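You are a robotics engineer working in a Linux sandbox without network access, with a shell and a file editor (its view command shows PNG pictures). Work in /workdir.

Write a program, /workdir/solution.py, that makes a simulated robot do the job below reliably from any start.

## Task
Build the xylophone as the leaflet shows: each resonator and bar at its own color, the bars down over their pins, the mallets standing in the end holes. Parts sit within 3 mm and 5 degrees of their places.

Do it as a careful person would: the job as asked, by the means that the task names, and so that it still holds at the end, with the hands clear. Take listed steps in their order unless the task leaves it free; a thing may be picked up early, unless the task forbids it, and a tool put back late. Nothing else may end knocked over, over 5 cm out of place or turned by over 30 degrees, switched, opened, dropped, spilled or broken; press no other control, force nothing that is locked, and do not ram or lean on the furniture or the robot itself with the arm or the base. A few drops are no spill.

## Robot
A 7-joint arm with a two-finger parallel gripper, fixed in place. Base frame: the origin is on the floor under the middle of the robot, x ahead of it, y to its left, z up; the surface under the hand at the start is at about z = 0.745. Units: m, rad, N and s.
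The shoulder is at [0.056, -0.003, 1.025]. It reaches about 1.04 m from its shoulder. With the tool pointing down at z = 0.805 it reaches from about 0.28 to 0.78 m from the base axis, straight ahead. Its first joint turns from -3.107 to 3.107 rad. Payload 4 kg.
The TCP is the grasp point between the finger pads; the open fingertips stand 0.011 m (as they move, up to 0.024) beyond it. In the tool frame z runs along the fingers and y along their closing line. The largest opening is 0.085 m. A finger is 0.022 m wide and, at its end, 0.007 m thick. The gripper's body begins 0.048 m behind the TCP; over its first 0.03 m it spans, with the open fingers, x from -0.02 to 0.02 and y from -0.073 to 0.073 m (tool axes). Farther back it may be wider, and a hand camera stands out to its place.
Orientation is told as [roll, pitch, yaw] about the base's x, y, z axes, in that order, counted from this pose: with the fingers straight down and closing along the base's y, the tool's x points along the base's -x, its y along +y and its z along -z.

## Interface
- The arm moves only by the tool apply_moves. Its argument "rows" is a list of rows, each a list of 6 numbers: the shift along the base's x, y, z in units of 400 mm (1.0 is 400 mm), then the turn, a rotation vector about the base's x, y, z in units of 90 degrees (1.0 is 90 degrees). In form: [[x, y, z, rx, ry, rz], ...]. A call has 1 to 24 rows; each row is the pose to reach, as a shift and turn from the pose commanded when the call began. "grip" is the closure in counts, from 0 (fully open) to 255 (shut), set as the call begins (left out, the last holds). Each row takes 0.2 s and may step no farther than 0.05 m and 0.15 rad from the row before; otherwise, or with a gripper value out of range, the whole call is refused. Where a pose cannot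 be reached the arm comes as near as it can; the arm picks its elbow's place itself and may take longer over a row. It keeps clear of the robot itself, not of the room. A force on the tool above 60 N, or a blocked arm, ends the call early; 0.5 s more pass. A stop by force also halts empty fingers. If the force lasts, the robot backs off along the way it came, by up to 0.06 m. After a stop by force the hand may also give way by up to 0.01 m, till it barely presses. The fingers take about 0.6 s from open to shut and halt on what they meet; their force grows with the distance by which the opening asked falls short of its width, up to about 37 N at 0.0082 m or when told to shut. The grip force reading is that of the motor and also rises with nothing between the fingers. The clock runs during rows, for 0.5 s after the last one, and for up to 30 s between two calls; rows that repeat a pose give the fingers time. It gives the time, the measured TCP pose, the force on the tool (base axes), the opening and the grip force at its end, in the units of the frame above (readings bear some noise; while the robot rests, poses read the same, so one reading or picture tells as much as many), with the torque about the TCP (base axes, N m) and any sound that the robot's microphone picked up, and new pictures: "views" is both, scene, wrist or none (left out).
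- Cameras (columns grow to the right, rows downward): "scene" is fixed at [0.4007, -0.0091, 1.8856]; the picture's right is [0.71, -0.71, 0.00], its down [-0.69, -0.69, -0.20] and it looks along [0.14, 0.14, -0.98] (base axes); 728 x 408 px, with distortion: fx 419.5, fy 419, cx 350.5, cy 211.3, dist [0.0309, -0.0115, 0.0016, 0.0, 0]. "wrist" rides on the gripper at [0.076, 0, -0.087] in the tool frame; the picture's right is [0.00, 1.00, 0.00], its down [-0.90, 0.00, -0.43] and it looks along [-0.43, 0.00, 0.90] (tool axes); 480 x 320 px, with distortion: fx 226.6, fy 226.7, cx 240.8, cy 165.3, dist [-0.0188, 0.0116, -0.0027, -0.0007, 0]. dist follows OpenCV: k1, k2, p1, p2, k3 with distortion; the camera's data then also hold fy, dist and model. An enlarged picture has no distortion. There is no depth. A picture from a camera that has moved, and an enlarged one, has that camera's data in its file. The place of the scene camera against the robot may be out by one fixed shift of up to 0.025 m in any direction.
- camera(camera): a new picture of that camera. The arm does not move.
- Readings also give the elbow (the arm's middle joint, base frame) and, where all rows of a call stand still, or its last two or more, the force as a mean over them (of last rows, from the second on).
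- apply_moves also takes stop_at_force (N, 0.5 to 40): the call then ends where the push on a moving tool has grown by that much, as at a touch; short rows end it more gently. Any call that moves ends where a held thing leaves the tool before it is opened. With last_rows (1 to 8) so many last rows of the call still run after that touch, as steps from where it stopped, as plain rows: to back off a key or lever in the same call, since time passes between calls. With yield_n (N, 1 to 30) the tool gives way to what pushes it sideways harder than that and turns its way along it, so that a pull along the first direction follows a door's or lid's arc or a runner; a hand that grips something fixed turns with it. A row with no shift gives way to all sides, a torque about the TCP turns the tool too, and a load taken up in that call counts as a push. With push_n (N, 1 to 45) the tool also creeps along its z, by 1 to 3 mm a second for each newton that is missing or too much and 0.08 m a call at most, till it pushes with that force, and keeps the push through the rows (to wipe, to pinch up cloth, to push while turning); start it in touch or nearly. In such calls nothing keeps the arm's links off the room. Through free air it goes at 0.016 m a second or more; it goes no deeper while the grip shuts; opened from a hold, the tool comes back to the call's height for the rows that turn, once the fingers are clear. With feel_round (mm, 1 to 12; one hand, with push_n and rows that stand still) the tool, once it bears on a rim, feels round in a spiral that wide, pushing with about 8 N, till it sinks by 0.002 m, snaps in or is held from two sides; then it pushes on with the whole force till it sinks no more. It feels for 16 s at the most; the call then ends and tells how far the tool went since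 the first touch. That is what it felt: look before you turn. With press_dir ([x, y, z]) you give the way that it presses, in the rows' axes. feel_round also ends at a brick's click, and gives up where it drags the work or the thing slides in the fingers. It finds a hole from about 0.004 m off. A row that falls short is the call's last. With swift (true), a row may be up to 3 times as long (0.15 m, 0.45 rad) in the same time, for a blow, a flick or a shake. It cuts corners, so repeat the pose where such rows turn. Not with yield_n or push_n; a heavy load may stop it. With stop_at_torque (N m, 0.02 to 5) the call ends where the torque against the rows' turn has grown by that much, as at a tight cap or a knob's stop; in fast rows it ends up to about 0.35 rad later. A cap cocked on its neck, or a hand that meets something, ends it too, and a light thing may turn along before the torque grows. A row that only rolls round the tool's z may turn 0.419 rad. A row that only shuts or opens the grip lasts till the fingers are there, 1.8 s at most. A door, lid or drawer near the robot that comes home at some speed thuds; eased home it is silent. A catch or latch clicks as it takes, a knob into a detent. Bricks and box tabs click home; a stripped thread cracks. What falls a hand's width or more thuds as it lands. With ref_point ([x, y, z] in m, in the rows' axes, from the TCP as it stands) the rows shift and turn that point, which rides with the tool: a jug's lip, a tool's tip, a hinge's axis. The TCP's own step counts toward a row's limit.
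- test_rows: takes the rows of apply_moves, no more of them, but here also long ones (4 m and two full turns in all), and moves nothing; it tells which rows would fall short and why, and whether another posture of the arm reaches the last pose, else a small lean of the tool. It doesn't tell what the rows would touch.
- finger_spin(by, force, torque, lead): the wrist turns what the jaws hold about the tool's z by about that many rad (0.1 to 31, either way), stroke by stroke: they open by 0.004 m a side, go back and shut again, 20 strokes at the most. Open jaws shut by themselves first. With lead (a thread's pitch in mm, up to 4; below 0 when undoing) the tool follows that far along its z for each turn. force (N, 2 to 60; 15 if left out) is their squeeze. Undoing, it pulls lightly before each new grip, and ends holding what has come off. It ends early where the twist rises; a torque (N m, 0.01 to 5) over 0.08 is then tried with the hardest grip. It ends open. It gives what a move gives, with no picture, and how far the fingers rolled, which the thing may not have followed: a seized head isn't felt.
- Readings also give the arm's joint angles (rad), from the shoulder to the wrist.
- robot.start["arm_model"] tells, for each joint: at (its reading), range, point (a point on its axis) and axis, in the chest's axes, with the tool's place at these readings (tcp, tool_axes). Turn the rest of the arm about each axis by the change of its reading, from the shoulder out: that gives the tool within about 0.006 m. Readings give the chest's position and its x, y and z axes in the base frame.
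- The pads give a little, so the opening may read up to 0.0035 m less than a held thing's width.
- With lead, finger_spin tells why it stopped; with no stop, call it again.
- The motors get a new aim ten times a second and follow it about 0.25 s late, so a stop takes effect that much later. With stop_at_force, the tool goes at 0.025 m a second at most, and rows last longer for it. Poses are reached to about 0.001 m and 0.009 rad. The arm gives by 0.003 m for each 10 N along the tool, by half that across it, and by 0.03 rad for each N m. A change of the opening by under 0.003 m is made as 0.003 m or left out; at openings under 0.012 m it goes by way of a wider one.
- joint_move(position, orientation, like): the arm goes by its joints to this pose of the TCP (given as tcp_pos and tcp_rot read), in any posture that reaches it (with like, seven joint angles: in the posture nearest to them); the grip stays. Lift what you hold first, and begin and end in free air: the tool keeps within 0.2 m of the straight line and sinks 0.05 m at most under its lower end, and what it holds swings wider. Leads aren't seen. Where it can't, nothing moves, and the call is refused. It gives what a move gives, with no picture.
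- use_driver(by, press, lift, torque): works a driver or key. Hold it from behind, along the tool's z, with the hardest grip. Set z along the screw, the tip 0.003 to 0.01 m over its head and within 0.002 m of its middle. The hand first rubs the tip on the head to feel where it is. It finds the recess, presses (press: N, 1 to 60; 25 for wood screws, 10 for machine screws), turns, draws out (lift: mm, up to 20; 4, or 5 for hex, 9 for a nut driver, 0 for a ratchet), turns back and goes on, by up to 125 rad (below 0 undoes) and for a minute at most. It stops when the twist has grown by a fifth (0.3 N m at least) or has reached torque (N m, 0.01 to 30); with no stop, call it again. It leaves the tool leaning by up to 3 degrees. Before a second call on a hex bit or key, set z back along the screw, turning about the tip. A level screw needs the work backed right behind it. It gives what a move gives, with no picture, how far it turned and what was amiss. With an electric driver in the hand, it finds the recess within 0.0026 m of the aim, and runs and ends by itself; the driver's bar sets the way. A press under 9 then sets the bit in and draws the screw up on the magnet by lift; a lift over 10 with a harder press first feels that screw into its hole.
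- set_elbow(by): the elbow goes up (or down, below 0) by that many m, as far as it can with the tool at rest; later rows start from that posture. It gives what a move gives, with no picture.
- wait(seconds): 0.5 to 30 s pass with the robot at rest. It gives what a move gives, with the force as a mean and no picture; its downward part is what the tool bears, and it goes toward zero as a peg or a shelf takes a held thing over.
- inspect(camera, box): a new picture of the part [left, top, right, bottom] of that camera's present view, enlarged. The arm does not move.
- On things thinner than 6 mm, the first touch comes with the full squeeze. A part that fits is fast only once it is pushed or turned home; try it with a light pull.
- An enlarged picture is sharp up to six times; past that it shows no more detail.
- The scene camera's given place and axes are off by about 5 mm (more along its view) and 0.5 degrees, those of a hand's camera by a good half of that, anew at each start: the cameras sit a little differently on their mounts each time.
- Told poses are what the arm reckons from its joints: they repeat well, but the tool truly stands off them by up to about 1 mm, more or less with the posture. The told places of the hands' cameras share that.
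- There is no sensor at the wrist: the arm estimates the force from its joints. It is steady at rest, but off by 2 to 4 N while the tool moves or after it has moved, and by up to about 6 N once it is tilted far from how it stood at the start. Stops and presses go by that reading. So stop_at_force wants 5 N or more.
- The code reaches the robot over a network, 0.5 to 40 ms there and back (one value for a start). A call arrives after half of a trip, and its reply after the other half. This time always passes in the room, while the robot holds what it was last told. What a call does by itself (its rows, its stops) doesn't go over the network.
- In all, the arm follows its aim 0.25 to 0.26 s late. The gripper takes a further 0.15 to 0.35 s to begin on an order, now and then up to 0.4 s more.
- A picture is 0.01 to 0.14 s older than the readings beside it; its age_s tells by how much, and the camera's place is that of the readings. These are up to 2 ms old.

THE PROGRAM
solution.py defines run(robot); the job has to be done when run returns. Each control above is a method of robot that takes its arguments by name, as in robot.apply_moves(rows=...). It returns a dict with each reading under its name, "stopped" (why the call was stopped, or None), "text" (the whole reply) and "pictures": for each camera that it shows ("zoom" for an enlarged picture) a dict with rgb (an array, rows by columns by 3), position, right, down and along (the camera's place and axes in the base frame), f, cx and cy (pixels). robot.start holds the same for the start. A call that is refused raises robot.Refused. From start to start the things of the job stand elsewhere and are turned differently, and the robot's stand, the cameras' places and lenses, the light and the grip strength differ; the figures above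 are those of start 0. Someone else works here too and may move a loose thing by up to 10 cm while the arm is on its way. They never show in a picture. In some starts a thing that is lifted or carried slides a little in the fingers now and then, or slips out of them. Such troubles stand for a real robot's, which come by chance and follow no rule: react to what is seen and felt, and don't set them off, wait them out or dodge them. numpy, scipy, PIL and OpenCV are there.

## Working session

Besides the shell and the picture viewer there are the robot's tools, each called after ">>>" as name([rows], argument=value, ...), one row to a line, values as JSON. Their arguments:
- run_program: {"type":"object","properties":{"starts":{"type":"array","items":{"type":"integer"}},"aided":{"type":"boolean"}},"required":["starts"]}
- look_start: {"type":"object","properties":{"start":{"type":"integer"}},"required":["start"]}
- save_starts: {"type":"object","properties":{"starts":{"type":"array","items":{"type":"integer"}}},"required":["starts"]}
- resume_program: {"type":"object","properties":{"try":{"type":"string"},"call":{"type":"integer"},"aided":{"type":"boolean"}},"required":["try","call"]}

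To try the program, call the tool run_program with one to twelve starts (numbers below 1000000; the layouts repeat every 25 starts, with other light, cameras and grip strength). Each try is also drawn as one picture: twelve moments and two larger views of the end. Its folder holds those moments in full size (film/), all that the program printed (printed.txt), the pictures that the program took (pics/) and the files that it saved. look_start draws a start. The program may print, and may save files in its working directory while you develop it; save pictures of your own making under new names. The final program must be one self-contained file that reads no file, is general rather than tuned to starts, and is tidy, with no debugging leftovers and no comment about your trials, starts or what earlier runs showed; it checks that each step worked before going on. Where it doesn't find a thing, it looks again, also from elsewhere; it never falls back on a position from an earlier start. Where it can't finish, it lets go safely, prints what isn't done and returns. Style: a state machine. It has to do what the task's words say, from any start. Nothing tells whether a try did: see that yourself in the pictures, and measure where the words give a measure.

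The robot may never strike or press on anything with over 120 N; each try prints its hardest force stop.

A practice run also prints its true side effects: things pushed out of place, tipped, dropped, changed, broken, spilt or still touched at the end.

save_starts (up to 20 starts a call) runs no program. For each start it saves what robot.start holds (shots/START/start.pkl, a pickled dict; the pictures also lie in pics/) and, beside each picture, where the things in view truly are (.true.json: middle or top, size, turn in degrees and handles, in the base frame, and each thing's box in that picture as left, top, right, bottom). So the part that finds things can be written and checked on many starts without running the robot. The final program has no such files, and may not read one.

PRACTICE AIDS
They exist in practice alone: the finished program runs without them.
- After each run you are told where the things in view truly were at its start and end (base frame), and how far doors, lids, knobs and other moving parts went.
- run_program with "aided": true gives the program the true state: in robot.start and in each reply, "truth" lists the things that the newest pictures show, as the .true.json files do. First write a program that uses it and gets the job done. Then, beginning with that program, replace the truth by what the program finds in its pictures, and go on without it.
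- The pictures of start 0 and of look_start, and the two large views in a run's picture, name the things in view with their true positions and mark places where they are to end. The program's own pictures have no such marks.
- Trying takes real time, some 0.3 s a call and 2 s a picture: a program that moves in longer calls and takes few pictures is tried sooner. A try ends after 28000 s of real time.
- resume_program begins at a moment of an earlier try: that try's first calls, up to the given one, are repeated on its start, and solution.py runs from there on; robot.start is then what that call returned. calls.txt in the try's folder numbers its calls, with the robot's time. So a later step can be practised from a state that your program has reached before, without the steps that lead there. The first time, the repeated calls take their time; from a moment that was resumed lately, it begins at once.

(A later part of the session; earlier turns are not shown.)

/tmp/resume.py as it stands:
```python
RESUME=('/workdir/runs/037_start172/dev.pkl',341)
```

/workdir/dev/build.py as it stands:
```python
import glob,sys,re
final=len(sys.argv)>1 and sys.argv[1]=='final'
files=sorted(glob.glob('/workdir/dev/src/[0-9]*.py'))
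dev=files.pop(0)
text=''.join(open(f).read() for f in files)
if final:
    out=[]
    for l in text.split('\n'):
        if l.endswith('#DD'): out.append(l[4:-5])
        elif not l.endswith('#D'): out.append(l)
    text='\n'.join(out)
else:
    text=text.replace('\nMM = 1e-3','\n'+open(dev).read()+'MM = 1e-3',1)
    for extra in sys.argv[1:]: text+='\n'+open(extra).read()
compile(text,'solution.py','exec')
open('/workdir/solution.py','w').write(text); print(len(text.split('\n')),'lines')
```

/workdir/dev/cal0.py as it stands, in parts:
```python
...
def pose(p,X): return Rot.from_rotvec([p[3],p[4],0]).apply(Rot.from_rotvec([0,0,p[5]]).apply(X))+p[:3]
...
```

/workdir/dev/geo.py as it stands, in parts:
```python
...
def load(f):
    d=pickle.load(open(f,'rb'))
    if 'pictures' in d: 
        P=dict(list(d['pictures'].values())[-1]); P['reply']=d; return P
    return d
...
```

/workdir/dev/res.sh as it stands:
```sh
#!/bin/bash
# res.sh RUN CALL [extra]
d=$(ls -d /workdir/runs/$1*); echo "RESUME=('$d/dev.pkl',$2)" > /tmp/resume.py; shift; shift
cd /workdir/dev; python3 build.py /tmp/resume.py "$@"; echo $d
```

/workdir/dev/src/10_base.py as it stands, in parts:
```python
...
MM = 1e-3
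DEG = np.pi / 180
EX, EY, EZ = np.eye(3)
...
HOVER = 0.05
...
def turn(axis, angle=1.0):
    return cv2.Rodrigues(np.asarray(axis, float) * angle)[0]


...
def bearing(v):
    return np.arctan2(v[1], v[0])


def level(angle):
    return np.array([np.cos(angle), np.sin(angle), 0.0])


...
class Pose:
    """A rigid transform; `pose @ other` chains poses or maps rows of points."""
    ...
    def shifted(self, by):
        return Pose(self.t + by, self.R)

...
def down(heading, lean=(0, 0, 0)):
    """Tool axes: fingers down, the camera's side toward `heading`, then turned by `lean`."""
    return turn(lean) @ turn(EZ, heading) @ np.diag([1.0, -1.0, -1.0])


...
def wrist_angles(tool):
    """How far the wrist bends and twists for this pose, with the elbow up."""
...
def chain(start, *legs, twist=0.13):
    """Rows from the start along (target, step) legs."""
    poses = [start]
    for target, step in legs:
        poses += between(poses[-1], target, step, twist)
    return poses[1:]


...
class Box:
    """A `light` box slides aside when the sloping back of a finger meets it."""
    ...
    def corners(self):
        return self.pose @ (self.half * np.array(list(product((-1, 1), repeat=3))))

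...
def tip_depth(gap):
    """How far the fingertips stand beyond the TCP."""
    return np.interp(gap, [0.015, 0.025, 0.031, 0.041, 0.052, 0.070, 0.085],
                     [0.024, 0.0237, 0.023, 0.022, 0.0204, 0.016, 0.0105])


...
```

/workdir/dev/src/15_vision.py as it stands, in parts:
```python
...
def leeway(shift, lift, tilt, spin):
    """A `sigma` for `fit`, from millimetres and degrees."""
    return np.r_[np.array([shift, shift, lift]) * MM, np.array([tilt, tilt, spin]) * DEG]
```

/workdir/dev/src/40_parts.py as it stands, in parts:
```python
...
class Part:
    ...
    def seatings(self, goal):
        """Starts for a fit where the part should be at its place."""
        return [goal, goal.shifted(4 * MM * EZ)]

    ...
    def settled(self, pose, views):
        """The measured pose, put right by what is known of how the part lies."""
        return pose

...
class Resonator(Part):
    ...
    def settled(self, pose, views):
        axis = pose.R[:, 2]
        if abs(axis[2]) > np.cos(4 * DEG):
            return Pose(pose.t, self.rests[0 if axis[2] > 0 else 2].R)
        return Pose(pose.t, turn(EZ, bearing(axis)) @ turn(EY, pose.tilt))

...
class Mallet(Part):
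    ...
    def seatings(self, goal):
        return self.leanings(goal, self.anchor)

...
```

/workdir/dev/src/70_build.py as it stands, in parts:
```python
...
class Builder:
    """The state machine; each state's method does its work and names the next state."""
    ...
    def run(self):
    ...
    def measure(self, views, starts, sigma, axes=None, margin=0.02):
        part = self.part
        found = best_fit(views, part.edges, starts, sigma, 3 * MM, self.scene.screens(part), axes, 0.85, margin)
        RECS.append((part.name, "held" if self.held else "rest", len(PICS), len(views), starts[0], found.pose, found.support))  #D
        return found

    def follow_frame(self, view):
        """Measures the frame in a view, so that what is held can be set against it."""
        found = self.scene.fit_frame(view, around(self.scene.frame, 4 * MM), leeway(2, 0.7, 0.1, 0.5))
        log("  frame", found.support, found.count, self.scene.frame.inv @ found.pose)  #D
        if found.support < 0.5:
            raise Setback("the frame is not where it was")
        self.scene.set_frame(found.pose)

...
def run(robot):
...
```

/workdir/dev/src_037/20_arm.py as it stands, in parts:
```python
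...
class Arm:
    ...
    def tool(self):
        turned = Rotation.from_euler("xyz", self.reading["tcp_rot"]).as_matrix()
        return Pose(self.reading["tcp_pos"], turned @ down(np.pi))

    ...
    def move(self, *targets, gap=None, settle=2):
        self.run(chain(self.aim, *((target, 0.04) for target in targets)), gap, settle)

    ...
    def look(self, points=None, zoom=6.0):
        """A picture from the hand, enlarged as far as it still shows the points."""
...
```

```bash
cd /workdir/dev && cat src/50_scene.py src/60_plan.py src/30_frame.py
```

```text
# ================================================================ the scene
TABLE = Box.spanning((-2, -2, 0), (2, 2, TABLE_Z))


class Scene:
    """What is known of the table: the frame, the parts, and what else stands there."""

    def __init__(self):
        self.frame = None
        self.steps = [[Resonator(n) for n in range(4)], [Resonator(n) for n in range(4, 8)],
                      [Rail(), Rail()], [Bar(n) for n in range(4)], [Bar(n) for n in range(4, 8)],
                      [Mallet(), Mallet()]]
        self.parts = [part for step in self.steps for part in step]
        self.trays, self.racks, self.fixtures = [], [], []
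        self.bare = self.bare_index = None

    @property
    def mounted(self):
        return [part for part in self.parts if part.seat]

    @property
    def loose(self):
        return [part for part in self.parts if not part.seat]

    @property
    def step(self):
        """The parts of the leaflet's first step that is not done."""
        return next((step for step in self.steps if not all(part.seat for part in step)), [])

    def set_frame(self, pose):
        self.frame = pose
        for part in self.mounted:
            part.pose = pose @ part.seat

    def frame_box(self):
        long, wide = FRAME_HALF
        return Box.spanning((-long, -wide, -DECK_HEIGHT), (long, wide, 0)).placed(self.frame)

    def obstacles(self, *without):
        return [TABLE, self.frame_box(), *self.trays, *self.racks, *self.fixtures,
                *(box for part in self.parts if part.pose and part not in without for box in part.solids())]

    def neighbours(self, part):
        """The loose parts close to a part, the nearest first."""
        body = part.surface()
        gaps = {other: clearance(body, other.solids(), enough=0.06)
                for other in self.loose if other is not part and not other.lost}
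        return sorted((other for other in gaps if gaps[other] < 0.06), key=gaps.get)

    def room_at(self, points):
        """How far the bare table reaches around each point."""
        return self.bare[self.bare_index.query(points[:, :2])[1], 2]

    @property
    def bars(self):
        return [part for part in self.mounted if isinstance(part, Bar)]

    def frame_edges(self, kinds):
        """The deck's edges, and the top faces of the mounted parts of some kinds."""
        faces = [part.face.placed(part.seat) for part in self.mounted if isinstance(part, kinds)]
        return Edges.joined([deck_edges(set(range(8)) - {bar.note for bar in self.bars}), *faces])

    def screens(self, without):
        """What may hide a part."""
        solids = [box for part in self.parts if not part.lost and part is not without for box in part.solids()]
        return [self.frame_box().grown(-1.5 * MM), *(box.grown(-0.3 * MM) for box in solids)]

    def fit_frame(self, view, starts, sigma, kinds=Rail):
        edges, eye = self.frame_edges(kinds), starts[0].inv @ view.camera.t
        for part in self.mounted:
            for box in part.solids(part.seat):
                edges = edges[~box.grown(-0.3 * MM).hides(eye, edges.points)]
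        screens = [box for part in self.loose if part.pose and not part.lost for box in part.solids()]
        return best_fit([view], lambda _: edges, starts, sigma, 3 * MM, screens, enough=0.75)

    def confirm(self, views, part):
        """Measures a part anew as far as the views show it; it is lost where they show it gone."""
        found = best_fit(views, part.edges, part.seatings(part.pose), part.leeway(part.pose) / 2, 3 * MM,
                         self.screens(part), enough=0.6)
        if found.count > 40 and found.support < 0.45 or part.seat and found.count > 40 and not part.sits_at_place(self.frame.inv @ found.pose): log("  doubt", part.name, found.support, found.count, part.pose.inv @ found.pose)  #D
        if found.count > 40 and any(view.frames(part.corners(), 5).all() for view in views):
            if found.support < 0.4 or part.seat and not part.sits_at_place(self.frame.inv @ found.pose):
                part.lost, part.seat = True, None
            elif found.support > 0.6 and not part.seat:
                part.pose = part.settled(found.pose, [])

    def search(self, survey, part):
        """Looks for a lost part in a survey: where it would stand, then where it may have fallen."""
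        shape = part.edges(np.array([0.1, 0.1, 0.4])).points
        kin = [other for other in self.parts if not other.lost and other.note == part.note]
        taken = [box.grown(3 * MM) for other in kin for box in other.solids()]
        solid = [TABLE, self.frame_box(), *self.trays, *(box for other in kin for box in other.solids())]

        def merit(found):
            doubts = part.doubts(found.pose)
            doubts += max(np.linalg.norm(found.pose.t - SHOULDER) - REACH[1] - WRIST_TO_TCP + 0.08, 0) / 0.02
            if not part.sits_at_place(self.frame.inv @ found.pose):
                points = found.pose @ shape
                doubts += 20 * np.mean(np.min([box.distance(points) for box in solid], axis=0) < -3.5 * MM)
            return (found.support * part.likeness(survey.views, found.pose) * 0.8 ** doubts
                    * min(found.count / (1.5 * len(shape)), 1))

        def fits(starts):
            return [fit(survey.views, part.edges, start, part.leeway(start), 4 * MM, [self.frame_box().grown(-2 * MM)])
                    for start in starts]

        def likely(guesses):
            starts = [guess for guess in guesses if part.likeness(survey.views, guess) > 0.2]
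            ranked = sorted(zip(fits(starts), starts), key=lambda pair: -merit(pair[0]))
            return [other for first, start in ranked[:6] for other in [first, *fits(part.variants(start)[1:])]]

        found = likely([*part.guesses(survey)] + [part.pose] * bool(part.pose))
        if max(map(merit, found), default=0) < 0.65:
            found += likely(part.toppled(survey))
        if (part.setbacks or part.pose or part.vain_searches) and max(map(merit, found), default=0) < 0.65:
            found += likely(part.fallen(survey) + part.fallen(survey.with_only(taken)))
        best = max(found, key=merit, default=None)
        if best and best.support < 0.6:
            best = max([best, *fits(part.vicinity(best.pose))], key=merit)
        log("  search", part.name, best and (round(best.support, 2), best.count, round(merit(best), 2), best.pose))  #D
        part.vain_searches += 1
        if best and merit(best) > max(0.5 - 0.07 * part.vain_searches, 0.15):
            part.pose, part.lost, part.vain_searches = part.settled(best.pose, survey.views), False, 0
            survey.pass_over([box.grown(3 * MM) for box in part.solids()])

    def revise(self, survey):
        """Sees whether the loose parts are still where they were, and searches for the others."""
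        for part in self.loose:
            if not part.lost:
                self.confirm(survey.views, part)
        survey.pass_over([box.grown(3 * MM) for part in self.parts if not part.lost for box in part.solids()])
        for kind, part in product((Bar, Rail, Mallet, Resonator), self.parts):
            if part.lost and isinstance(part, kind):
                self.search(survey, part)

    def take_in(self, views):
        """Finds the fixtures and all loose parts in views of the whole table."""
        survey = Survey(views, self.frame @ Pose((0, 0.02, 0)), (0.62, 0.40), [self.frame_box()])
        self.read_table(survey)
        self.revise(survey)
        self.racks = self.racks or self.find_racks()
        for part in self.loose:
            if isinstance(part, Mallet) and not part.lost and part.pose.tilt < 10 * DEG:
                self.fixtures.append(Box(Pose(part.pose @ part.tip, self.frame.R), np.array([0.03, 0.02, 0.033])))

    def find_racks(self):
        """The rack, known by the resonators that stand in the pattern of its holes."""
        feet = [part.pose @ part.tip for part in self.loose if isinstance(part, Resonator) and not part.lost]
        holes = np.array(list(product(np.arange(4) - 1.5, (-0.5, 0.5), [0]))) * (*RACK_PITCH, 0)
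        for tray, foot, hole in product(self.trays, feet, holes):
            rack = Pose(np.r_[foot[:2], TRAY_Z], tray.pose.R) @ Pose(-hole)
            if np.sum(cKDTree(feet).query(rack @ holes)[0] < 0.008) > 6:
                return [Box(rack, np.r_[RACK_HALF, RACK_HEIGHT])]
        return []

    def read_table(self, survey):
        """Finds the trays, the leaflet and the bare table by their colours."""
        def leaflet(x, y):
            foot = np.abs(x) < LEAFLET_HALF
            return contrast(foot & (np.abs(y - 0.01) < 0.01), foot & (np.abs(y + 0.012) < 0.012))

        def tray(x, y):
            return np.maximum(np.abs(x) - TRAY_HALF[0], np.abs(y) - TRAY_HALF[1])

        clues = [(lambda view: view.grey(0.17, 0.55), lambda x, y: contrast(tray(x, y) < 0)),
                 (lambda view: view.wooden,
                  lambda x, y: contrast(np.abs(tray(x, y) - 0.008) < 0.006, np.abs(tray(x, y) + 0.008) < 0.006))]
        lining = oblong(0 * EZ, TRAY_HALF, (30, 20))
        trays = [fit(survey.views, lambda eye: lining, pose, leeway(5, 0, 0, 2), 4 * MM).pose
                 for pose in survey.search(clues, TRAY_Z, 0.22, np.arange(0, 180, 2) * DEG, apart=0.2)]
        self.trays = [Box(pose.shifted(-TRAY_HEIGHT * EZ), np.r_[np.add(TRAY_HALF, 3 * MM), TRAY_HEIGHT])
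                      for pose in trays]
        self.fixtures = []
        behind = Survey(survey.views, self.frame @ Pose((0, 0.26, 0)), (0.62, 0.17))
        for foot in behind.search([(lambda view: view.grey(0.5, 1.03), leaflet)], TABLE_Z, 0.22,
                                  np.arange(-50, 51, 2) * DEG, count=1):
            sheet = Box.spanning((-LEAFLET_HALF - 0.02, 0, -0.02), (LEAFLET_HALF + 0.02, 0.1, LEAFLET_HEIGHT))
            self.fixtures.append(sheet.placed(foot @ Pose(R=turn(EX, -LEAFLET_LEAN))))
        bare = np.uint8(survey.plan(lambda view: view.wooden, TABLE_Z) > 0.45)
        room = cv2.distanceTransform(bare, cv2.DIST_L2, 5) * survey.STEP
        self.bare = np.dstack([survey.grid[..., :2], room])[::5, ::5].reshape(-1, 3)
        self.bare_index = cKDTree(self.bare[:, :2])


# ================================================================ planning
@dataclass
class Transfer:
    """A way to take a part (as turned by `spin`) and set it down at `goal`; `seat` is that goal
    in the frame's axes, or None where the part is only set down to be gripped anew."""
    grip: Grip
    spin: Pose
    goal: Pose
    seat: Pose
    cost: float


def backed_off(tool, distance):
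    """The pose raised within the plane of the finger pads."""
    closing = tool.R[:, 1]
    return tool.shifted(distance * unit(EZ - closing[2] * closing))


def effort(tool, grip, opening, rise, obstacles):
    """What it costs to come down to a pose with open fingers; infinite where that can't be done."""
    path = [backed_off(tool, share * rise) for share in (0, 0.5, 1)]
    if not (in_reach(path[0]) and in_reach(path[2])):
        return np.inf
    points, margins = hand_points(round(opening / MM))
    points = points + (tip_depth(grip.width) - tip_depth(opening)) * EZ
    pads = np.abs(points[:, 1]) < opening / 2 + 0.0075
    cost = (wrist_angles(tool)[1] / (100 * DEG)) ** 2
    for pose, wanted in zip(path, (0.003, 0.006, 0.006)):
        room = clearance(pose @ points, obstacles, margins, enough=0.015)
        if room < 0.8 * MM and (room < -3 * MM or clearance(pose @ points[pads], obstacles) < 1 * MM or clearance(
                pose @ points, [box for box in obstacles if not box.light], margins) < 0.8 * MM):
            return np.inf
        cost += max(wanted - room, 0) / (2 * MM)
    return cost


def mistrust(part, tool):
    """The added cost of a grip that is like one that has failed."""
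    return 5 * sum(np.linalg.norm(failed.t - tool.t) < 0.008 and np.abs(failed.R - tool.R).max() < 0.35
                   for failed in part.failed_grips)


def best_transfer(part, pose, goals, obstacles, mounting, useful=lambda goal: True):
    """The cheapest transfer to a useful one of the goals, each given as (cost, pose, seat)."""
    best = None
    least = min((cost for cost, _, _ in goals), default=np.inf)
    for grip in part.all_grips:
        if best and grip.cost + least >= best.cost:
            break
        if not mounting:
            grip = replace(grip, release=max(grip.release, min(grip.width + 0.014, 0.085)))
        elif not grip.exact:
            continue
        takes = [(effort(tool, grip, grip.opening, HOVER, obstacles) + mistrust(part, tool), spin) for spin in part.spins
                 for tool in [pose @ spin @ grip.pose] if gripping(tool)]
        take, spin = min(takes, key=lambda entry: entry[0], default=(np.inf, None))
        rise = HOVER / 2 + (part.entry if mounting else 0)
        for cost, goal, seat in sorted(goals, key=lambda entry: entry[0]):
            cost += grip.cost + take
            if cost >= (best.cost if best else np.inf):
                break
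            if gripping(grip.putting(goal)):
                cost += effort(grip.putting(goal), grip, grip.release, rise, obstacles)
                if cost < (best.cost if best else np.inf) and useful(goal):
                    best = Transfer(grip, spin, goal, seat, cost)
    return best


def gripping(tool):
    """Whether the fingers point downward and close across a roughly level line."""
    return tool.R[2, 2] < -0.3 and abs(tool.R[2, 1]) < 0.6


def stopovers(scene, part, rest):
    """Goals on the bare table for a part to lie in one of its rests.

    The room in front of the frame is kept for the parts that are due; others stay near their places.
    """
    wish, others = scene.frame @ np.array([0, -0.18, 0]), scene.obstacles(part)[1:]
    if part not in scene.step:
        wish = part.pose.t
        others += [box.grown(0.04) for other in scene.step if other.pose for box in other.solids()]
    spots = scene.bare[(scene.bare[:, 2] > 0.035) & (np.hypot(*(scene.bare - SHOULDER).T[:2]) < 0.82)]
    ground = spots * (1, 1, 0) + TABLE_Z * EZ
    spots = spots[np.min([box.distance(ground) for box in others], axis=0) > 0.035]
    costs = np.linalg.norm(spots[:, :2] - wish[:2], axis=1) / 0.05 + np.maximum(0.08 - spots[:, 2], 0) / 0.02
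    chosen = []
    for index in np.argsort(costs):
        if len(chosen) < 20 and all(np.linalg.norm(spots[index, :2] - spots[other, :2]) > 0.06 for other in chosen):
            chosen.append(index)
    goals = []
    for index, spin in product(chosen, ALL_ROUND[::2]):
        goal = flat([*spots[index, :2], TABLE_Z], scene.frame.yaw) @ spin @ rest
        body = part.surface(goal, 0.02)
        if scene.room_at(body).min() > 0.015 and clearance(body, others) > 0.02:
            goals.append((costs[index], goal, None))
    return goals


def plan_transfer(scene, part, pose=None, foresight=True):
    """The next transfer toward the part's seat: straight there, or by way of the table.

    A part that is not yet due only goes to the table.
    """
    @lru_cache(None)
    def leads_on(goal):
        return not (foresight and due) or plan_transfer(scene, part, part.settled(goal, []), False) is not None

    pose, obstacles, due = pose or part.pose, scene.obstacles(part), part in scene.step
    seats = [(0.0, scene.frame @ seat, seat) for seat in (part.seats(scene.mounted) if due else [])]
    transfer = best_transfer(part, pose, seats, obstacles, True)
    for rest in part.rests[:part.disorder(pose) + foresight]:
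        transfer = transfer or best_transfer(part, pose, stopovers(scene, part, rest), obstacles, False, leads_on)
    return transfer


def plan_shelving(scene, part, grip):
    """The best goal on the table for a part that is held by this grip, or None."""
    obstacles = scene.obstacles(part)[1:]
    for rest in part.rests:
        options = [(cost + effort(grip.putting(goal), grip, grip.release, HOVER, obstacles), goal)
                   for cost, spot, _ in stopovers(scene, part, rest) for spin in part.spins
                   for goal in [spot @ spin] if gripping(grip.putting(goal))]
        cost, goal = min(options, key=lambda option: option[0], default=(np.inf, None))
        if cost < np.inf:
            return goal
    return None


def grippable(part, pose, obstacles):
    return any(effort(tool, grip, grip.opening, HOVER, obstacles) < np.inf for grip in part.all_grips
               for spin in part.spins for tool in [pose @ spin @ grip.pose] if gripping(tool))


def plan_clearing(scene, part):
    """A loose neighbour that keeps the fingers from the part and can be taken away, or None."""
    def freed(*without):
        return grippable(part, part.pose, scene.obstacles(part, *without))

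    near = scene.neighbours(part)[:4]
    if freed() or not freed(*near):
        return None
    return next((other for other in sorted(near, key=lambda other: not freed(other))
                 if plan_transfer(scene, other)), None)


def touches(part, obstacles):
    """Poses in which the shut fingertips can press on the part's ridge, best first."""
    box = max(part.solids(), key=lambda box: box.half.max())
    axis, long = box.pose.R[:, box.half.argmax()], box.half.max()
    ridge = box.pose.t + (box.bounds[1][2] - box.pose.t[2] - long * abs(axis[2])) * EZ
    options = []
    for share, heading, lean in product((0, -0.5, 0.5, -1, 1), np.arange(0, 360, 30), np.arange(-45, 46, 15)):
        R = down(heading * DEG, np.cross(level(heading * DEG), EZ) * lean * DEG)
        lowest = R @ (-0.011 * np.sign(R[2, 0].round(3)), 0, tip_depth(0))
        tool = Pose(ridge + share * (long - 0.015) * axis - lowest, R)
        options.append((effort(tool, SHUT, 0, HOVER, obstacles) + 6 * abs(share) + abs(lean) / 20, tool))
    return [tool for cost, tool in sorted(options, key=lambda option: option[0]) if cost < np.inf]


def free_shifts(scene, part, obstacles):
    """The ways in which the part can slide, as (shift, pose at the end, room there), shortest first."""
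    body = part.surface()
    bottom = body[:, 2].min()
    walls = [box for box in obstacles if box.bounds[1][2] > bottom + 0.005]
    floors = [box for box in obstacles if box.bounds[1][2] <= bottom + 0.005]
    known = [box.grown(0.015) for box in scene.trays + part.solids()]
    tightest = min(clearance(body, walls), 0) - 1 * MM
    ways = sorted(map(level, np.arange(0, 360, 10) * DEG), key=lambda way: way @ (part.pose.t - SHOULDER))
    for distance, way in product((0.02, 0.04, 0.07, 0.11, 0.16, 0.22), ways):
        rooms = [clearance(body + along * way, walls) for along in np.arange(distance, 0, -0.007)]
        shadow = (body + distance * way) * (1, 1, 0)
        strange = (scene.room_at(shadow) == 0) & np.all([box.distance(shadow + TRAY_Z * EZ) > 0 for box in known], axis=0)
        ground = max((box.bounds[1][2] for box in floors if box.distance(shadow + box.pose.t * EZ).min() < 0), default=0)
        if min(rooms) > tightest and strange.mean() < 0.1 and ground > bottom - 0.025:
            yield distance * way, part.rested(part.pose.shifted(distance * way), ground), rooms[0]


def plan_drag(scene, part):
    """A touch and a shift that bring the part to where it can be gripped, else to the most room."""
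    obstacles = scene.obstacles(part)
    tools, best, most = touches(part, obstacles)[:60], None, 0.0
    for shift, pose, room in free_shifts(scene, part, obstacles):
        tool = next((tool for tool in tools if all(effort(tool.shifted(share * shift), SHUT, 0, HOVER, obstacles) < np.inf
                                                   for share in (1, 0.5, 0.75, 0.25))), None)
        if tool and all(grippable(part, pose.shifted(miss * unit(shift)), obstacles) for miss in (-0.008, 0.004)):
            return tool, shift
        if tool and room > most:
            best, most = (tool, shift), room
    return best


def plan_path(start, target, points, margins, obstacles):
    """Rows to the target by the lowest way over the obstacles."""
    best, most = None, -np.inf
    for rise in np.arange(0, 0.34, 0.03):
        z = min(start.t[2], target.t[2]) + rise
        up, over = (within_reach(pose.shifted((z - pose.t[2]) * EZ)) if z > pose.t[2] else pose
                    for pose in (start, target))
        across = [within_reach(pose) for pose in between(up, over)[:-1]] + [over]
        descent = between(over, target) if over is not target else []
        room = np.inf
        for pose in across + descent:
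            aside = min(np.linalg.norm((pose.t - end.t)[:2]) + 0.2 * np.linalg.norm(rotvec(pose.R @ end.R.T))
                        for end in (start, target))
            room = min(room, clearance(pose @ points, obstacles, margins) - min(0.002 + aside / 2, 0.02))
        if room > most + 1 * MM:
            best, most = [up] * (up is not start) + across + descent, room
        if room > 0:
            break
    log("  path", len(best), "room", most / MM, "top", max(p.t[2] for p in best)) if most < 0 else None  #D
    return chain(start, *((pose, 0.045) for pose in best), twist=0.14)


# ================================================================ finding the frame
def deck_edges(notes):
    """The colour marks of the notes, and the dark blocks at the ends of the deck."""
    marks = [oblong(np.array([NOTE_X[n], side * MARK_Y, 0]), MARK_HALF, (5, 2)) for n in notes for side in (-1, 1)]
    middle, half = (FRAME_HALF[0] + DECK_HALF[0]) / 2, ((FRAME_HALF[0] - DECK_HALF[0]) / 2, DECK_HALF[1])
    blocks = [Edges.joined([oblong(side * middle * EX, half, (4, 12)),
                            circle(side * END_HOLE_X * EX, END_HOLE_RADIUS, 8, hole=True)], one_face=True)
              for side in (-1, 1)]
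    return Edges.joined(marks + blocks)


def search_frame(view, near, half, bars):
    """The best match of the deck's colours near a point: its score and the frame's pose.

    The notes of the mounted `bars` show those in place of their marks.
    """
    step = 3 * MM
    ground = grid_on(flat([*near[:2], DECK_Z]), (half, half), step)
    local = grid_on(Pose(), (0.18, 0.18), step)
    paints = (to_lab([PAINT])[0] - to_lab([[DECK_WOOD]])[0])[:, 1:]
    reach = np.zeros(8)
    reach[[bar.note for bar in bars]] = [bar.half[0] for bar in bars]
    layers = []
    for z, notes in ((0.0, reach == 0), (Rail.HEIGHT + Bar.THICKNESS, reach > 0)):
        if notes.any():
            chroma = view.read(view.project(ground + z * EZ), view.lab[..., 1:] * view.clear[..., None])
            layers.append((chroma - cv2.blur(chroma, (15, 15)), notes))
    best = (-1.0, None)
    for yaw in np.arange(0, 360, 3) * DEG:
        x, y, _ = np.moveaxis(flat((0, 0, 0), yaw).inv @ local, -1, 0)
        note = np.abs(x[..., None] - NOTE_X).argmin(axis=-1)
        painted = (np.abs(x - NOTE_X[note]) < MARK_HALF[0]) & (
            (np.abs(np.abs(y) - MARK_Y) < MARK_HALF[1]) | (np.abs(y) < reach[note]))
        pattern = cv2.GaussianBlur(paints[note] * painted[..., None], (0, 0), 0.8)
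        pattern -= cv2.blur(pattern, (15, 15))
        deck = (np.abs(x) < DECK_HALF[0]) & (np.abs(y) < np.maximum(reach[note], 0.03) + 0.015)
        match = power = 0
        for chroma, notes in layers:
            field = np.float32(deck & notes[note])
            match += cv2.matchTemplate(chroma, pattern * field[..., None], cv2.TM_CCORR)
            power += cv2.matchTemplate((chroma ** 2).sum(axis=2) + 4, field, cv2.TM_CCORR)
        score = match / np.sqrt(power * (pattern[deck] ** 2).sum())
        row, column = np.unravel_index(score.argmax(), score.shape)
        if score[row, column] > best[0]:
            middle = len(local) // 2
            best = (float(score[row, column]), flat(ground[row + middle, column + middle], yaw))
    return best


def calibrate(mount, tools, sightings, frame):
    """The camera's true mount, the frame's pose and the largest miss that is left, from the
    frame's pose in the camera at each tool pose."""
    corners = np.array([(x, y, 0) for x in (-0.14, 0.14) for y in (-0.03, 0.03)])

    def misses(x):
        true_mount, true_frame = mount.nudged(x[:6]), frame.nudged(np.r_[x[6:9], 0, 0, x[9]])
        gaps = [(tool @ true_mount @ seen) @ corners - true_frame @ corners
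                for tool, seen in zip(tools, sightings)]
        return np.r_[np.ravel(gaps) / (0.7 * MM), x[:3] / (4 * MM), x[3:6] / (0.6 * DEG),
                     (true_frame.t[2] - DECK_Z) / (1 * MM)]

    x = least_squares(misses, np.zeros(10), loss="soft_l1", x_scale=MM).x
    worst = np.abs(misses(x)[:-7]).max() * 0.7 * MM
    return mount.nudged(x[:6]), frame.nudged(np.r_[x[6:9], 0, 0, x[9]]), worst
```

```bash
cd /workdir/dev && cat > exp2.py <<'EOF'
def look_lean(self, tag):
    arm, scene, part, seat = self.arm, self.scene, self.part, self.transfer.seat
    deck = Box(scene.frame @ Pose(seat.t * EX), np.array([0.075, 0.05, 0])).corners()
    view = arm.look(np.vstack([deck, part.corners()]))
    self.follow_frame(view)
    goal = scene.frame @ Pose(seat.t)
    found = self.measure([view], part.seatings(goal), leeway(1.5, 2, 1, 1))
    part.pose = part.settled(found.pose, [view])
    head, tip = ((part.pose @ p - goal @ p) / MM for p in (0 * EZ, part.tip))
    R = turn(EZ, -arm.aim.yaw)
    print(tag, "sup %.2f" % found.support, "head", (R @ head).round(1), "tip", (R @ tip)[:2].round(1), "tilt %.1f" % (part.pose.tilt / DEG), "centre %.1f" % np.hypot(*(0.533 * head + 0.467 * tip)[:2]))
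    return goal
def push(self, goal, step, rest, knock=False):
    arm, part = self.arm, self.part
    foot, head = part.pose @ part.tip, part.pose.t
    way = level(bearing(head - foot)) if not knock else level(np.random.rand() * 6.28)
    opening = 0.055
    z = goal.t[2] + tip_depth(opening) - 0.010
    start = np.r_[head[:2], z] + (part.HEAD + 0.004 - opening / 2) * way
    end = np.r_[foot[:2], z] + (part.HEAD + rest - opening / 2) * way
    R = min((down(bearing(way) + k * np.pi / 2) for k in (-1, 1)), key=lambda R: abs(wrist_angles(Pose(start, R))[1]))
    arm.move(Pose(start + HOVER * EZ, R), gap=opening, settle=1)
    arm.run(chain(arm.aim, (Pose(start, R), 0.012)), settle=2)
    arm.run(chain(arm.aim, (Pose(end, R), step)), settle=5)
    off = (arm.tool.t - end) @ way / MM
    back = Pose(end + 0.010 * way, R)
    arm.run(chain(arm.aim, (back, 0.005), (back.shifted(HOVER * EZ), 0.03)))
    return look_lean(self, "knock" if knock else "   push step %.1f rest %.1f off %.1f" % (step / MM, rest / MM, off))
_check = Builder.check
def check(self):
    if isinstance(self.part, Mallet):
        goal = look_lean(self, "first")
        np.random.seed(1)
        for rep in range(2):
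            for step, rest in product((1, 2, 4), (1.5, 0, -1.5)):
                for k in range(3):
                    if self.part.pose.tilt < 1.0 * DEG:
                        goal = push(self, goal, 0.004, -0.007, True)
                goal = push(self, goal, step * MM, rest * MM)
    return _check(self)
Builder.check = check
EOF
./res.sh 037_start172 341 exp2.py
```

```text
2368 lines
/workdir/runs/037_start172
```

>>> resume_program(try="037_start172", call=341)

```text
start 172: the program ran to its end; ended at 1068 s after 267 calls; force stops 0; side effects: none; picture: runs/040_start172/film.png
truly, at the start (base frame, m): xylophone frame middle [0.629, -0.095, 0.793], turned -93.0 degrees; red resonator middle [0.536, -0.413, 0.795], turned -90.0 degrees; red xylophone bar middle [0.524, 0.25, 0.761], turned 1.0 degrees; orange resonator middle [0.478, -0.357, 0.791], turned -90.0 degrees; orange xylophone bar middle [0.651, 0.244, 0.761], turned 1.0 degrees; yellow resonator middle [0.594, -0.413, 0.787], turned -90.0 degrees; yellow xylophone bar middle [0.396, 0.177, 0.761], turned -178.0 degrees; green resonator middle [0.42, -0.357, 0.785], turned -90.0 degrees; green xylophone bar middle [0.608, 0.251, 0.761], turned 1.0 degrees; teal resonator middle [0.478, -0.413, 0.781], turned -90.0 degrees; teal xylophone bar middle [0.483, 0.241, 0.761], turned 1.0 degrees; blue resonator middle [0.594, -0.357, 0.778], turned -90.0 degrees; blue xylophone bar middle [0.692, 0.253, 0.761], turned 1.0 degrees; purple resonator middle [0.42, -0.413, 0.776], turned -90.0 degrees; purple xylophone bar middle [0.567, 0.242, 0.761], turned 1.0 degrees; pink resonator middle [0.536, -0.357, 0.774], turned -90.0 degrees
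truly, at the end (base frame, m): xylophone frame middle [0.629, -0.095, 0.793], turned -93.0 degrees; red resonator middle [0.638, 0.045, 0.801], turned -33.0 degrees; red xylophone bar middle [0.639, 0.045, 0.853], turned -93.0 degrees; orange resonator middle [0.635, 0.006, 0.805], turned 12.0 degrees; orange xylophone bar middle [0.635, 0.004, 0.853], turned -93.0 degrees; yellow resonator middle [0.633, -0.035, 0.809], turned 12.0 degrees; yellow xylophone bar middle [0.633, -0.035, 0.853], turned -93.0 degrees; green resonator middle [0.63, -0.075, 0.811], turned -108.0 degrees; green xylophone bar middle [0.631, -0.075, 0.853], turned -93.0 degrees; teal resonator middle [0.629, -0.115, 0.815], turned -108.0 degrees; teal xylophone bar middle [0.629, -0.115, 0.853], turned -93.0 degrees; blue resonator middle [0.626, -0.155, 0.818], turned 161.0 degrees; blue xylophone bar middle [0.627, -0.155, 0.853], turned -93.0 degrees; purple resonator middle [0.624, -0.195, 0.82], turned -108.0 degrees; purple xylophone bar middle [0.623, -0.195, 0.853], turned -93.0 degrees; pink resonator middle [0.621, -0.235, 0.821], turned -124.0 degrees
   push step 4.0 rest 1.5 off 0.5 sup 0.97 head [-2.5  4.8 -0.6] tip [-0.3 -0.5] tilt 1.8 centre 2.8
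   push step 4.0 rest 0.0 off -0.1 sup 0.95 head [ 3.5 -7.1 -0.8] tip [0.8 0.8] tilt 2.6 centre 4.1
   push step 4.0 rest -1.5 off -0.1 sup 0.98 head [-8.2 -2.1 -0.4] tip [1.8 0.1] tilt 3.3 centre 3.7
first sup 1.00 head [-7.5  1.4 -0.6] tip [ 2.6 -0.2] tilt 3.2 centre 2.9
   push step 1.0 rest 1.5 off -0.4 sup 0.99 head [-8.3 -0.9  0.3] tip [ 2. -0.] tilt 3.3 centre 3.5
   push step 1.0 rest 0.0 off 0.2 sup 1.00 head [-1.5  2.6  0.1] tip [-0.9  0.3] tilt 0.7 centre 1.9
knock sup 0.87 head [-3.  -9.5 -0.4] tip [3. 1.] tilt 3.9 centre 4.6
   push step 1.0 rest -1.5 off -0.1 sup 0.97 head [0.  6.4 0.6] tip [ 0.3 -0.6] tilt 2.2 centre 3.1
   push step 2.0 rest 1.5 off 0.0 sup 0.99 head [9.1 0.  0.3] tip [-0.4 -0.1] tilt 3.0 centre 4.7
   push step 2.0 rest 0.0 off 0.0 sup 0.98 head [-6.8 -0.2  0.4] tip [-2.3  0.4] tilt 1.4 centre 4.7
   push step 2.0 rest -1.5 off -0.2 sup 0.93 head [ 1.2 -3.6 -0.9] tip [ 2.9 -0. ] tilt 1.3 centre 2.8
   push step 4.0 rest 1.5 off 0.0 sup 0.95 head [8.8 3.3 0.4] tip [-0.1 -0.4] tilt 3.0 centre 4.9
   push step 4.0 rest 0.0 off 0.1 sup 1.00 head [-6.4  2.8  0.2] tip [-2.2 -0.2] tilt 1.6 centre 4.7
   push step 4.0 rest -1.5 off -0.1 sup 1.00 head [-1.3 -0.4  0.9] tip [-0.3 -0.4] tilt 0.3 centre 0.9
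knock sup 1.00 head [0.  6.2 0.9] tip [-0.6 -0.6] tilt 2.1 centre 3.0
   push step 1.0 rest 1.5 off 0.3 sup 0.98 head [-1.2 -0.7  0.9] tip [-0.2 -0.7] tilt 0.3 centre 1.0
knock sup 0.92 head [-1.2 -7.9  0.2] tip [-0.8  1.3] tilt 2.9 centre 3.8
   push step 1.0 rest 0.0 off -0.3 sup 0.98 head [-0.7  4.1  0.6] tip [-1.2  0.3] tilt 1.2 centre 2.5
   push step 1.0 rest -1.5 off 0.2 sup 0.47 head [ 1.1 -8.5 -0.5] tip [-1.6  1.3] tilt 3.3 centre 3.9
   push step 2.0 rest 1.5 off -0.0 sup 0.94 head [-7.3  3.5  0.2] tip [-0.3  0.9] tilt 2.3 centre 4.6
   push step 2.0 rest 0.0 off 0.6 sup 1.00 head [-8.7 -2.6  0.5] tip [ 2.1 -0.3] tilt 3.5 centre 4.0
   push step 2.0 rest -1.5 off 0.3 sup 0.92 head [-0.9  1.3  0.7] tip [-1.5  0.6] tilt 0.4 centre 1.5
knock sup 1.00 head [ 0.8 -5.4  1.1] tip [ 0.9 -0. ] tilt 1.8 centre 3.0
   push step 4.0 rest 1.5 off 0.1 sup 0.98 head [-7.6  4.9  0.7] tip [ 2.2 -0.2] tilt 3.5 centre 4.0
   push step 4.0 rest 0.0 off 0.4 sup 0.98 head [3.6 1.6 0.5] tip [-1.2  0.7] tilt 1.7 centre 1.8
   push step 4.0 rest -1.5 off 0.1 sup 1.00 head [-8.7  2.9  0.6] tip [ 2.2 -0.3] tilt 3.6 centre 3.8
The xylophone is built.
```

```bash
cd /workdir/runs/040_start172 && cat printed.txt; ls; ls pics | wc -l
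```

```text
first sup 1.00 head [-7.   4.6 -0.6] tip [ 2.2 -0.1] tilt 3.2 centre 3.6
   push step 1.0 rest 1.5 off 0.6 sup 1.00 head [-8.4 -0.3 -0.8] tip [ 2.2 -0.6] tilt 3.4 centre 3.5
   push step 1.0 rest 0.0 off -0.2 sup 0.96 head [-0.6  7.8 -0.7] tip [ 0.1 -1.1] tilt 2.8 centre 3.7
   push step 1.0 rest -1.5 off -0.1 sup 0.97 head [ 1.  -4.1 -1.4] tip [2.4 0.3] tilt 1.5 centre 2.6
   push step 2.0 rest 1.5 off -0.5 sup 0.93 head [ 4.7 -5.  -0.6] tip [-0.4 -0.7] tilt 2.1 centre 3.8
   push step 2.0 rest 0.0 off 0.4 sup 0.96 head [-8.1 -0.6 -0.3] tip [ 2.2 -0.1] tilt 3.2 centre 3.3
   push step 2.0 rest -1.5 off 0.3 sup 0.96 head [ 0.1 -4.7 -0.9] tip [ 1.8 -0.1] tilt 1.6 centre 2.7
   push step 4.0 rest 1.5 off 0.2 sup 1.00 head [ 2.6  3.7 -0.3] tip [-0.2 -0.4] tilt 1.6 centre 2.2
   push step 4.0 rest 0.0 off 0.2 sup 1.00 head [-0.2  5.1  0.3] tip [-0.9 -0.2] tilt 1.7 centre 2.7
   push step 4.0 rest -1.5 off 0.0 sup 0.98 head [-1.5 -1.5  0.4] tip [-0.7 -0.1] tilt 0.6 centre 1.4
knock sup 0.94 head [-1.  -9.1 -0.7] tip [0.4 0.9] tilt 3.2 centre 4.5
   push step 1.0 rest 1.5 off -0.2 sup 1.00 head [ 1.9  2.8 -0.7] tip [0.7 0.4] tilt 0.8 centre 2.2
knock sup 1.00 head [-1.4  6.  -0.6] tip [ 2.1 -0.6] tilt 2.4 centre 2.9
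   push step 1.0 rest 0.0 off 0.6 sup 0.99 head [ 7.6 -1.  -0.2] tip [-0.9 -0.2] tilt 2.7 centre 3.7
   push step 1.0 rest -1.5 off 0.1 sup 1.00 head [0.9 6.  0.3] tip [-0.5  0.1] tilt 1.9 centre 3.3
   push step 2.0 rest 1.5 off -0.2 sup 0.98 head [-1.2 -8.5 -0.5] tip [-0.2  0.9] tilt 3.0 centre 4.2
   push step 2.0 rest 0.0 off 0.2 sup 0.98 head [ 0.1  0.6 -0.6] tip [0.6 0.6] tilt 0.2 centre 0.7
knock sup 0.99 head [ 0.3  8.1 -0.7] tip [ 0.5 -0.8] tilt 2.8 centre 3.9
   push step 2.0 rest -1.5 off 0.2 sup 0.96 head [-1.2 -3.6 -0.4] tip [0.1 0.1] tilt 1.2 centre 1.9
   push step 4.0 rest 1.5 off 0.5 sup 0.97 head [-2.5  4.8 -0.6] tip [-0.3 -0.5] tilt 1.8 centre 2.8
   push step 4.0 rest 0.0 off -0.1 sup 0.95 head [ 3.5 -7.1 -0.8] tip [0.8 0.8] tilt 2.6 centre 4.1
   push step 4.0 rest -1.5 off -0.1 sup 0.98 head [-8.2 -2.1 -0.4] tip [1.8 0.1] tilt 3.3 centre 3.7
first sup 1.00 head [-7.5  1.4 -0.6] tip [ 2.6 -0.2] tilt 3.2 centre 2.9
   push step 1.0 rest 1.5 off -0.4 sup 0.99 head [-8.3 -0.9  0.3] tip [ 2. -0.] tilt 3.3 centre 3.5
   push step 1.0 rest 0.0 off 0.2 sup 1.00 head [-1.5  2.6  0.1] tip [-0.9  0.3] tilt 0.7 centre 1.9
knock sup 0.87 head [-3.  -9.5 -0.4] tip [3. 1.] tilt 3.9 centre 4.6
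   push step 1.0 rest -1.5 off -0.1 sup 0.97 head [0.  6.4 0.6] tip [ 0.3 -0.6] tilt 2.2 centre 3.1
   push step 2.0 rest 1.5 off 0.0 sup 0.99 head [9.1 0.  0.3] tip [-0.4 -0.1] tilt 3.0 centre 4.7
   push step 2.0 rest 0.0 off 0.0 sup 0.98 head [-6.8 -0.2  0.4] tip [-2.3  0.4] tilt 1.4 centre 4.7
   push step 2.0 rest -1.5 off -0.2 sup 0.93 head [ 1.2 -3.6 -0.9] tip [ 2.9 -0. ] tilt 1.3 centre 2.8
   push step 4.0 rest 1.5 off 0.0 sup 0.95 head [8.8 3.3 0.4] tip [-0.1 -0.4] tilt 3.0 centre 4.9
   push step 4.0 rest 0.0 off 0.1 sup 1.00 head [-6.4  2.8  0.2] tip [-2.2 -0.2] tilt 1.6 centre 4.7
   push step 4.0 rest -1.5 off -0.1 sup 1.00 head [-1.3 -0.4  0.9] tip [-0.3 -0.4] tilt 0.3 centre 0.9
knock sup 1.00 head [0.  6.2 0.9] tip [-0.6 -0.6] tilt 2.1 centre 3.0
   push step 1.0 rest 1.5 off 0.3 sup 0.98 head [-1.2 -0.7  0.9] tip [-0.2 -0.7] tilt 0.3 centre 1.0
knock sup 0.92 head [-1.2 -7.9  0.2] tip [-0.8  1.3] tilt 2.9 centre 3.8
   push step 1.0 rest 0.0 off -0.3 sup 0.98 head [-0.7  4.1  0.6] tip [-1.2  0.3] tilt 1.2 centre 2.5
   push step 1.0 rest -1.5 off 0.2 sup 0.47 head [ 1.1 -8.5 -0.5] tip [-1.6  1.3] tilt 3.3 centre 3.9
   push step 2.0 rest 1.5 off -0.0 sup 0.94 head [-7.3  3.5  0.2] tip [-0.3  0.9] tilt 2.3 centre 4.6
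   push step 2.0 rest 0.0 off 0.6 sup 1.00 head [-8.7 -2.6  0.5] tip [ 2.1 -0.3] tilt 3.5 centre 4.0
   push step 2.0 rest -1.5 off 0.3 sup 0.92 head [-0.9  1.3  0.7] tip [-1.5  0.6] tilt 0.4 centre 1.5
knock sup 1.00 head [ 0.8 -5.4  1.1] tip [ 0.9 -0. ] tilt 1.8 centre 3.0
   push step 4.0 rest 1.5 off 0.1 sup 0.98 head [-7.6  4.9  0.7] tip [ 2.2 -0.2] tilt 3.5 centre 4.0
   push step 4.0 rest 0.0 off 0.4 sup 0.98 head [3.6 1.6 0.5] tip [-1.2  0.7] tilt 1.7 centre 1.8
   push step 4.0 rest -1.5 off 0.1 sup 1.00 head [-8.7  2.9  0.6] tip [ 2.2 -0.3] tilt 3.6 centre 3.8
The xylophone is built.
calls.txt
dev.pkl
film
film.png
log.txt
pics
printed.txt
solution.py
120
```

```bash
cd /workdir && ls start0 start0/pics shots | head -40; ls shots/0 shots/0/pics 2>/dev/null; python3 -c "
import json,glob
f=glob.glob('/workdir/shots/0/**/*wrist*.true.json',recursive=True)+glob.glob('/workdir/shots/0/**/*scene*.true.json',recursive=True)
for x in f:
    d=json.load(open(x)); print(x)
    print(json.dumps(d)[:1500])
"
```

```text
shots:
0
1
10
11
12
13
14
15
16
17
18
19
2
20
21
22
23
24
3
4
5
6
7
8
9

start0:
pics

start0/pics:
000_scene.json
000_scene.png
000_wrist.json
000_wrist.png
shots/0:
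pics
start.pkl

shots/0/pics:
000_scene.json
000_scene.png
000_scene.true.json
000_wrist.json
000_wrist.png
000_wrist.true.json
/workdir/shots/0/pics/000_wrist.true.json
{"time_s": 0.0, "things": [{"name": "xylophone frame", "centre": [0.61, 0.06, 0.793], "size": [0.39, 0.132, 0.097], "yaw": -83.0, "tilt": 0, "foot_top_z": [0.745, 0.842], "box": [135, 164, 315, 241]}, {"name": "red resonator", "centre": [0.536, -0.263, 0.795], "size": [0.033, 0.031, 0.08], "yaw": -90.0, "tilt": 0, "foot_top_z": [0.755, 0.835], "box": [64, 168, 97, 195]}, {"name": "red xylophone bar", "centre": [0.537, 0.398, 0.761], "size": [0.026, 0.18, 0.013], "yaw": -1.0, "tilt": 0, "foot_top_z": [0.755, 0.768], "box": [330, 165, 410, 178]}, {"name": "orange resonator", "centre": [0.478, -0.207, 0.791], "size": [0.033, 0.031, 0.071], "yaw": -90.0, "tilt": 0, "foot_top_z": [0.755, 0.826], "box": [85, 144, 115, 168]}, {"name": "orange xylophone bar", "centre": [0.663, 0.389, 0.761], "size": [0.026, 0.17, 0.013], "yaw": -1.0, "tilt": 0, "foot_top_z": [0.755, 0.768], "box": [320, 208, 389, 220]}, {"name": "yellow resonator", "centre": [0.594, -0.263, 0.787], "size": [0.033, 0.031, 0.063], "yaw": -90.0, "tilt": 0, "foot_top_z": [0.755, 0.818], "box": [78, 189, 104, 211]}, {"name": "yellow xylophone bar", "centre": [0.411, 0.392, 0.761], "size": [0.026, 0.16, 0.013], "yaw": -1.0, "tilt": 0, "foot_top_z": [0.755, 0.768], "box": [341, 112, 422, 125]}, {"name": "green resonator", "centre": [0.42, -0.207, 0.785], "size": [0.033, 0.031, 0.059], "yaw": -90.0, "tilt": 0, "foot_top_z": [0.755, 0.814], "box": [80, 118, 108, 139]}, {"name": "green xylophone bar", "centre": [0.621, 0.397, 
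/workdir/shots/0/pics/000_scene.true.json
{"time_s": 0.0, "things": [{"name": "xylophone frame", "centre": [0.61, 0.06, 0.793], "size": [0.39, 0.132, 0.097], "yaw": -83.0, "tilt": 0, "foot_top_z": [0.745, 0.842], "box": [322, 151, 470, 280]}, {"name": "red resonator", "centre": [0.536, -0.263, 0.795], "size": [0.033, 0.031, 0.08], "yaw": -90.0, "tilt": 0, "foot_top_z": [0.755, 0.835], "box": [459, 317, 478, 331]}, {"name": "red xylophone bar", "centre": [0.537, 0.398, 0.761], "size": [0.026, 0.18, 0.013], "yaw": -1.0, "tilt": 0, "foot_top_z": [0.755, 0.768], "box": [264, 126, 314, 177]}, {"name": "orange resonator", "centre": [0.478, -0.207, 0.791], "size": [0.033, 0.031, 0.071], "yaw": -90.0, "tilt": 0, "foot_top_z": [0.755, 0.826], "box": [427, 318, 444, 332]}, {"name": "orange xylophone bar", "centre": [0.663, 0.389, 0.761], "size": [0.026, 0.17, 0.013], "yaw": -1.0, "tilt": 0, "foot_top_z": [0.755, 0.768], "box": [299, 101, 347, 148]}, {"name": "yellow resonator", "centre": [0.594, -0.263, 0.787], "size": [0.033, 0.031, 0.063], "yaw": -90.0, "tilt": 0, "foot_top_z": [0.755, 0.818], "box": [474, 300, 492, 314]}, {"name": "yellow xylophone bar", "centre": [0.411, 0.392, 0.761], "size": [0.026, 0.16, 0.013], "yaw": -1.0, "tilt": 0, "foot_top_z": [0.755, 0.768], "box": [235, 160, 279, 198]}, {"name": "green resonator", "centre": [0.42, -0.207, 0.785], "size": [0.033, 0.031, 0.059], "yaw": -90.0, "tilt": 0, "foot_top_z": [0.755, 0.814], "box": [412, 334, 427, 349]}, {"name": "green xylophone bar", "centre": [0.621, 0.
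```

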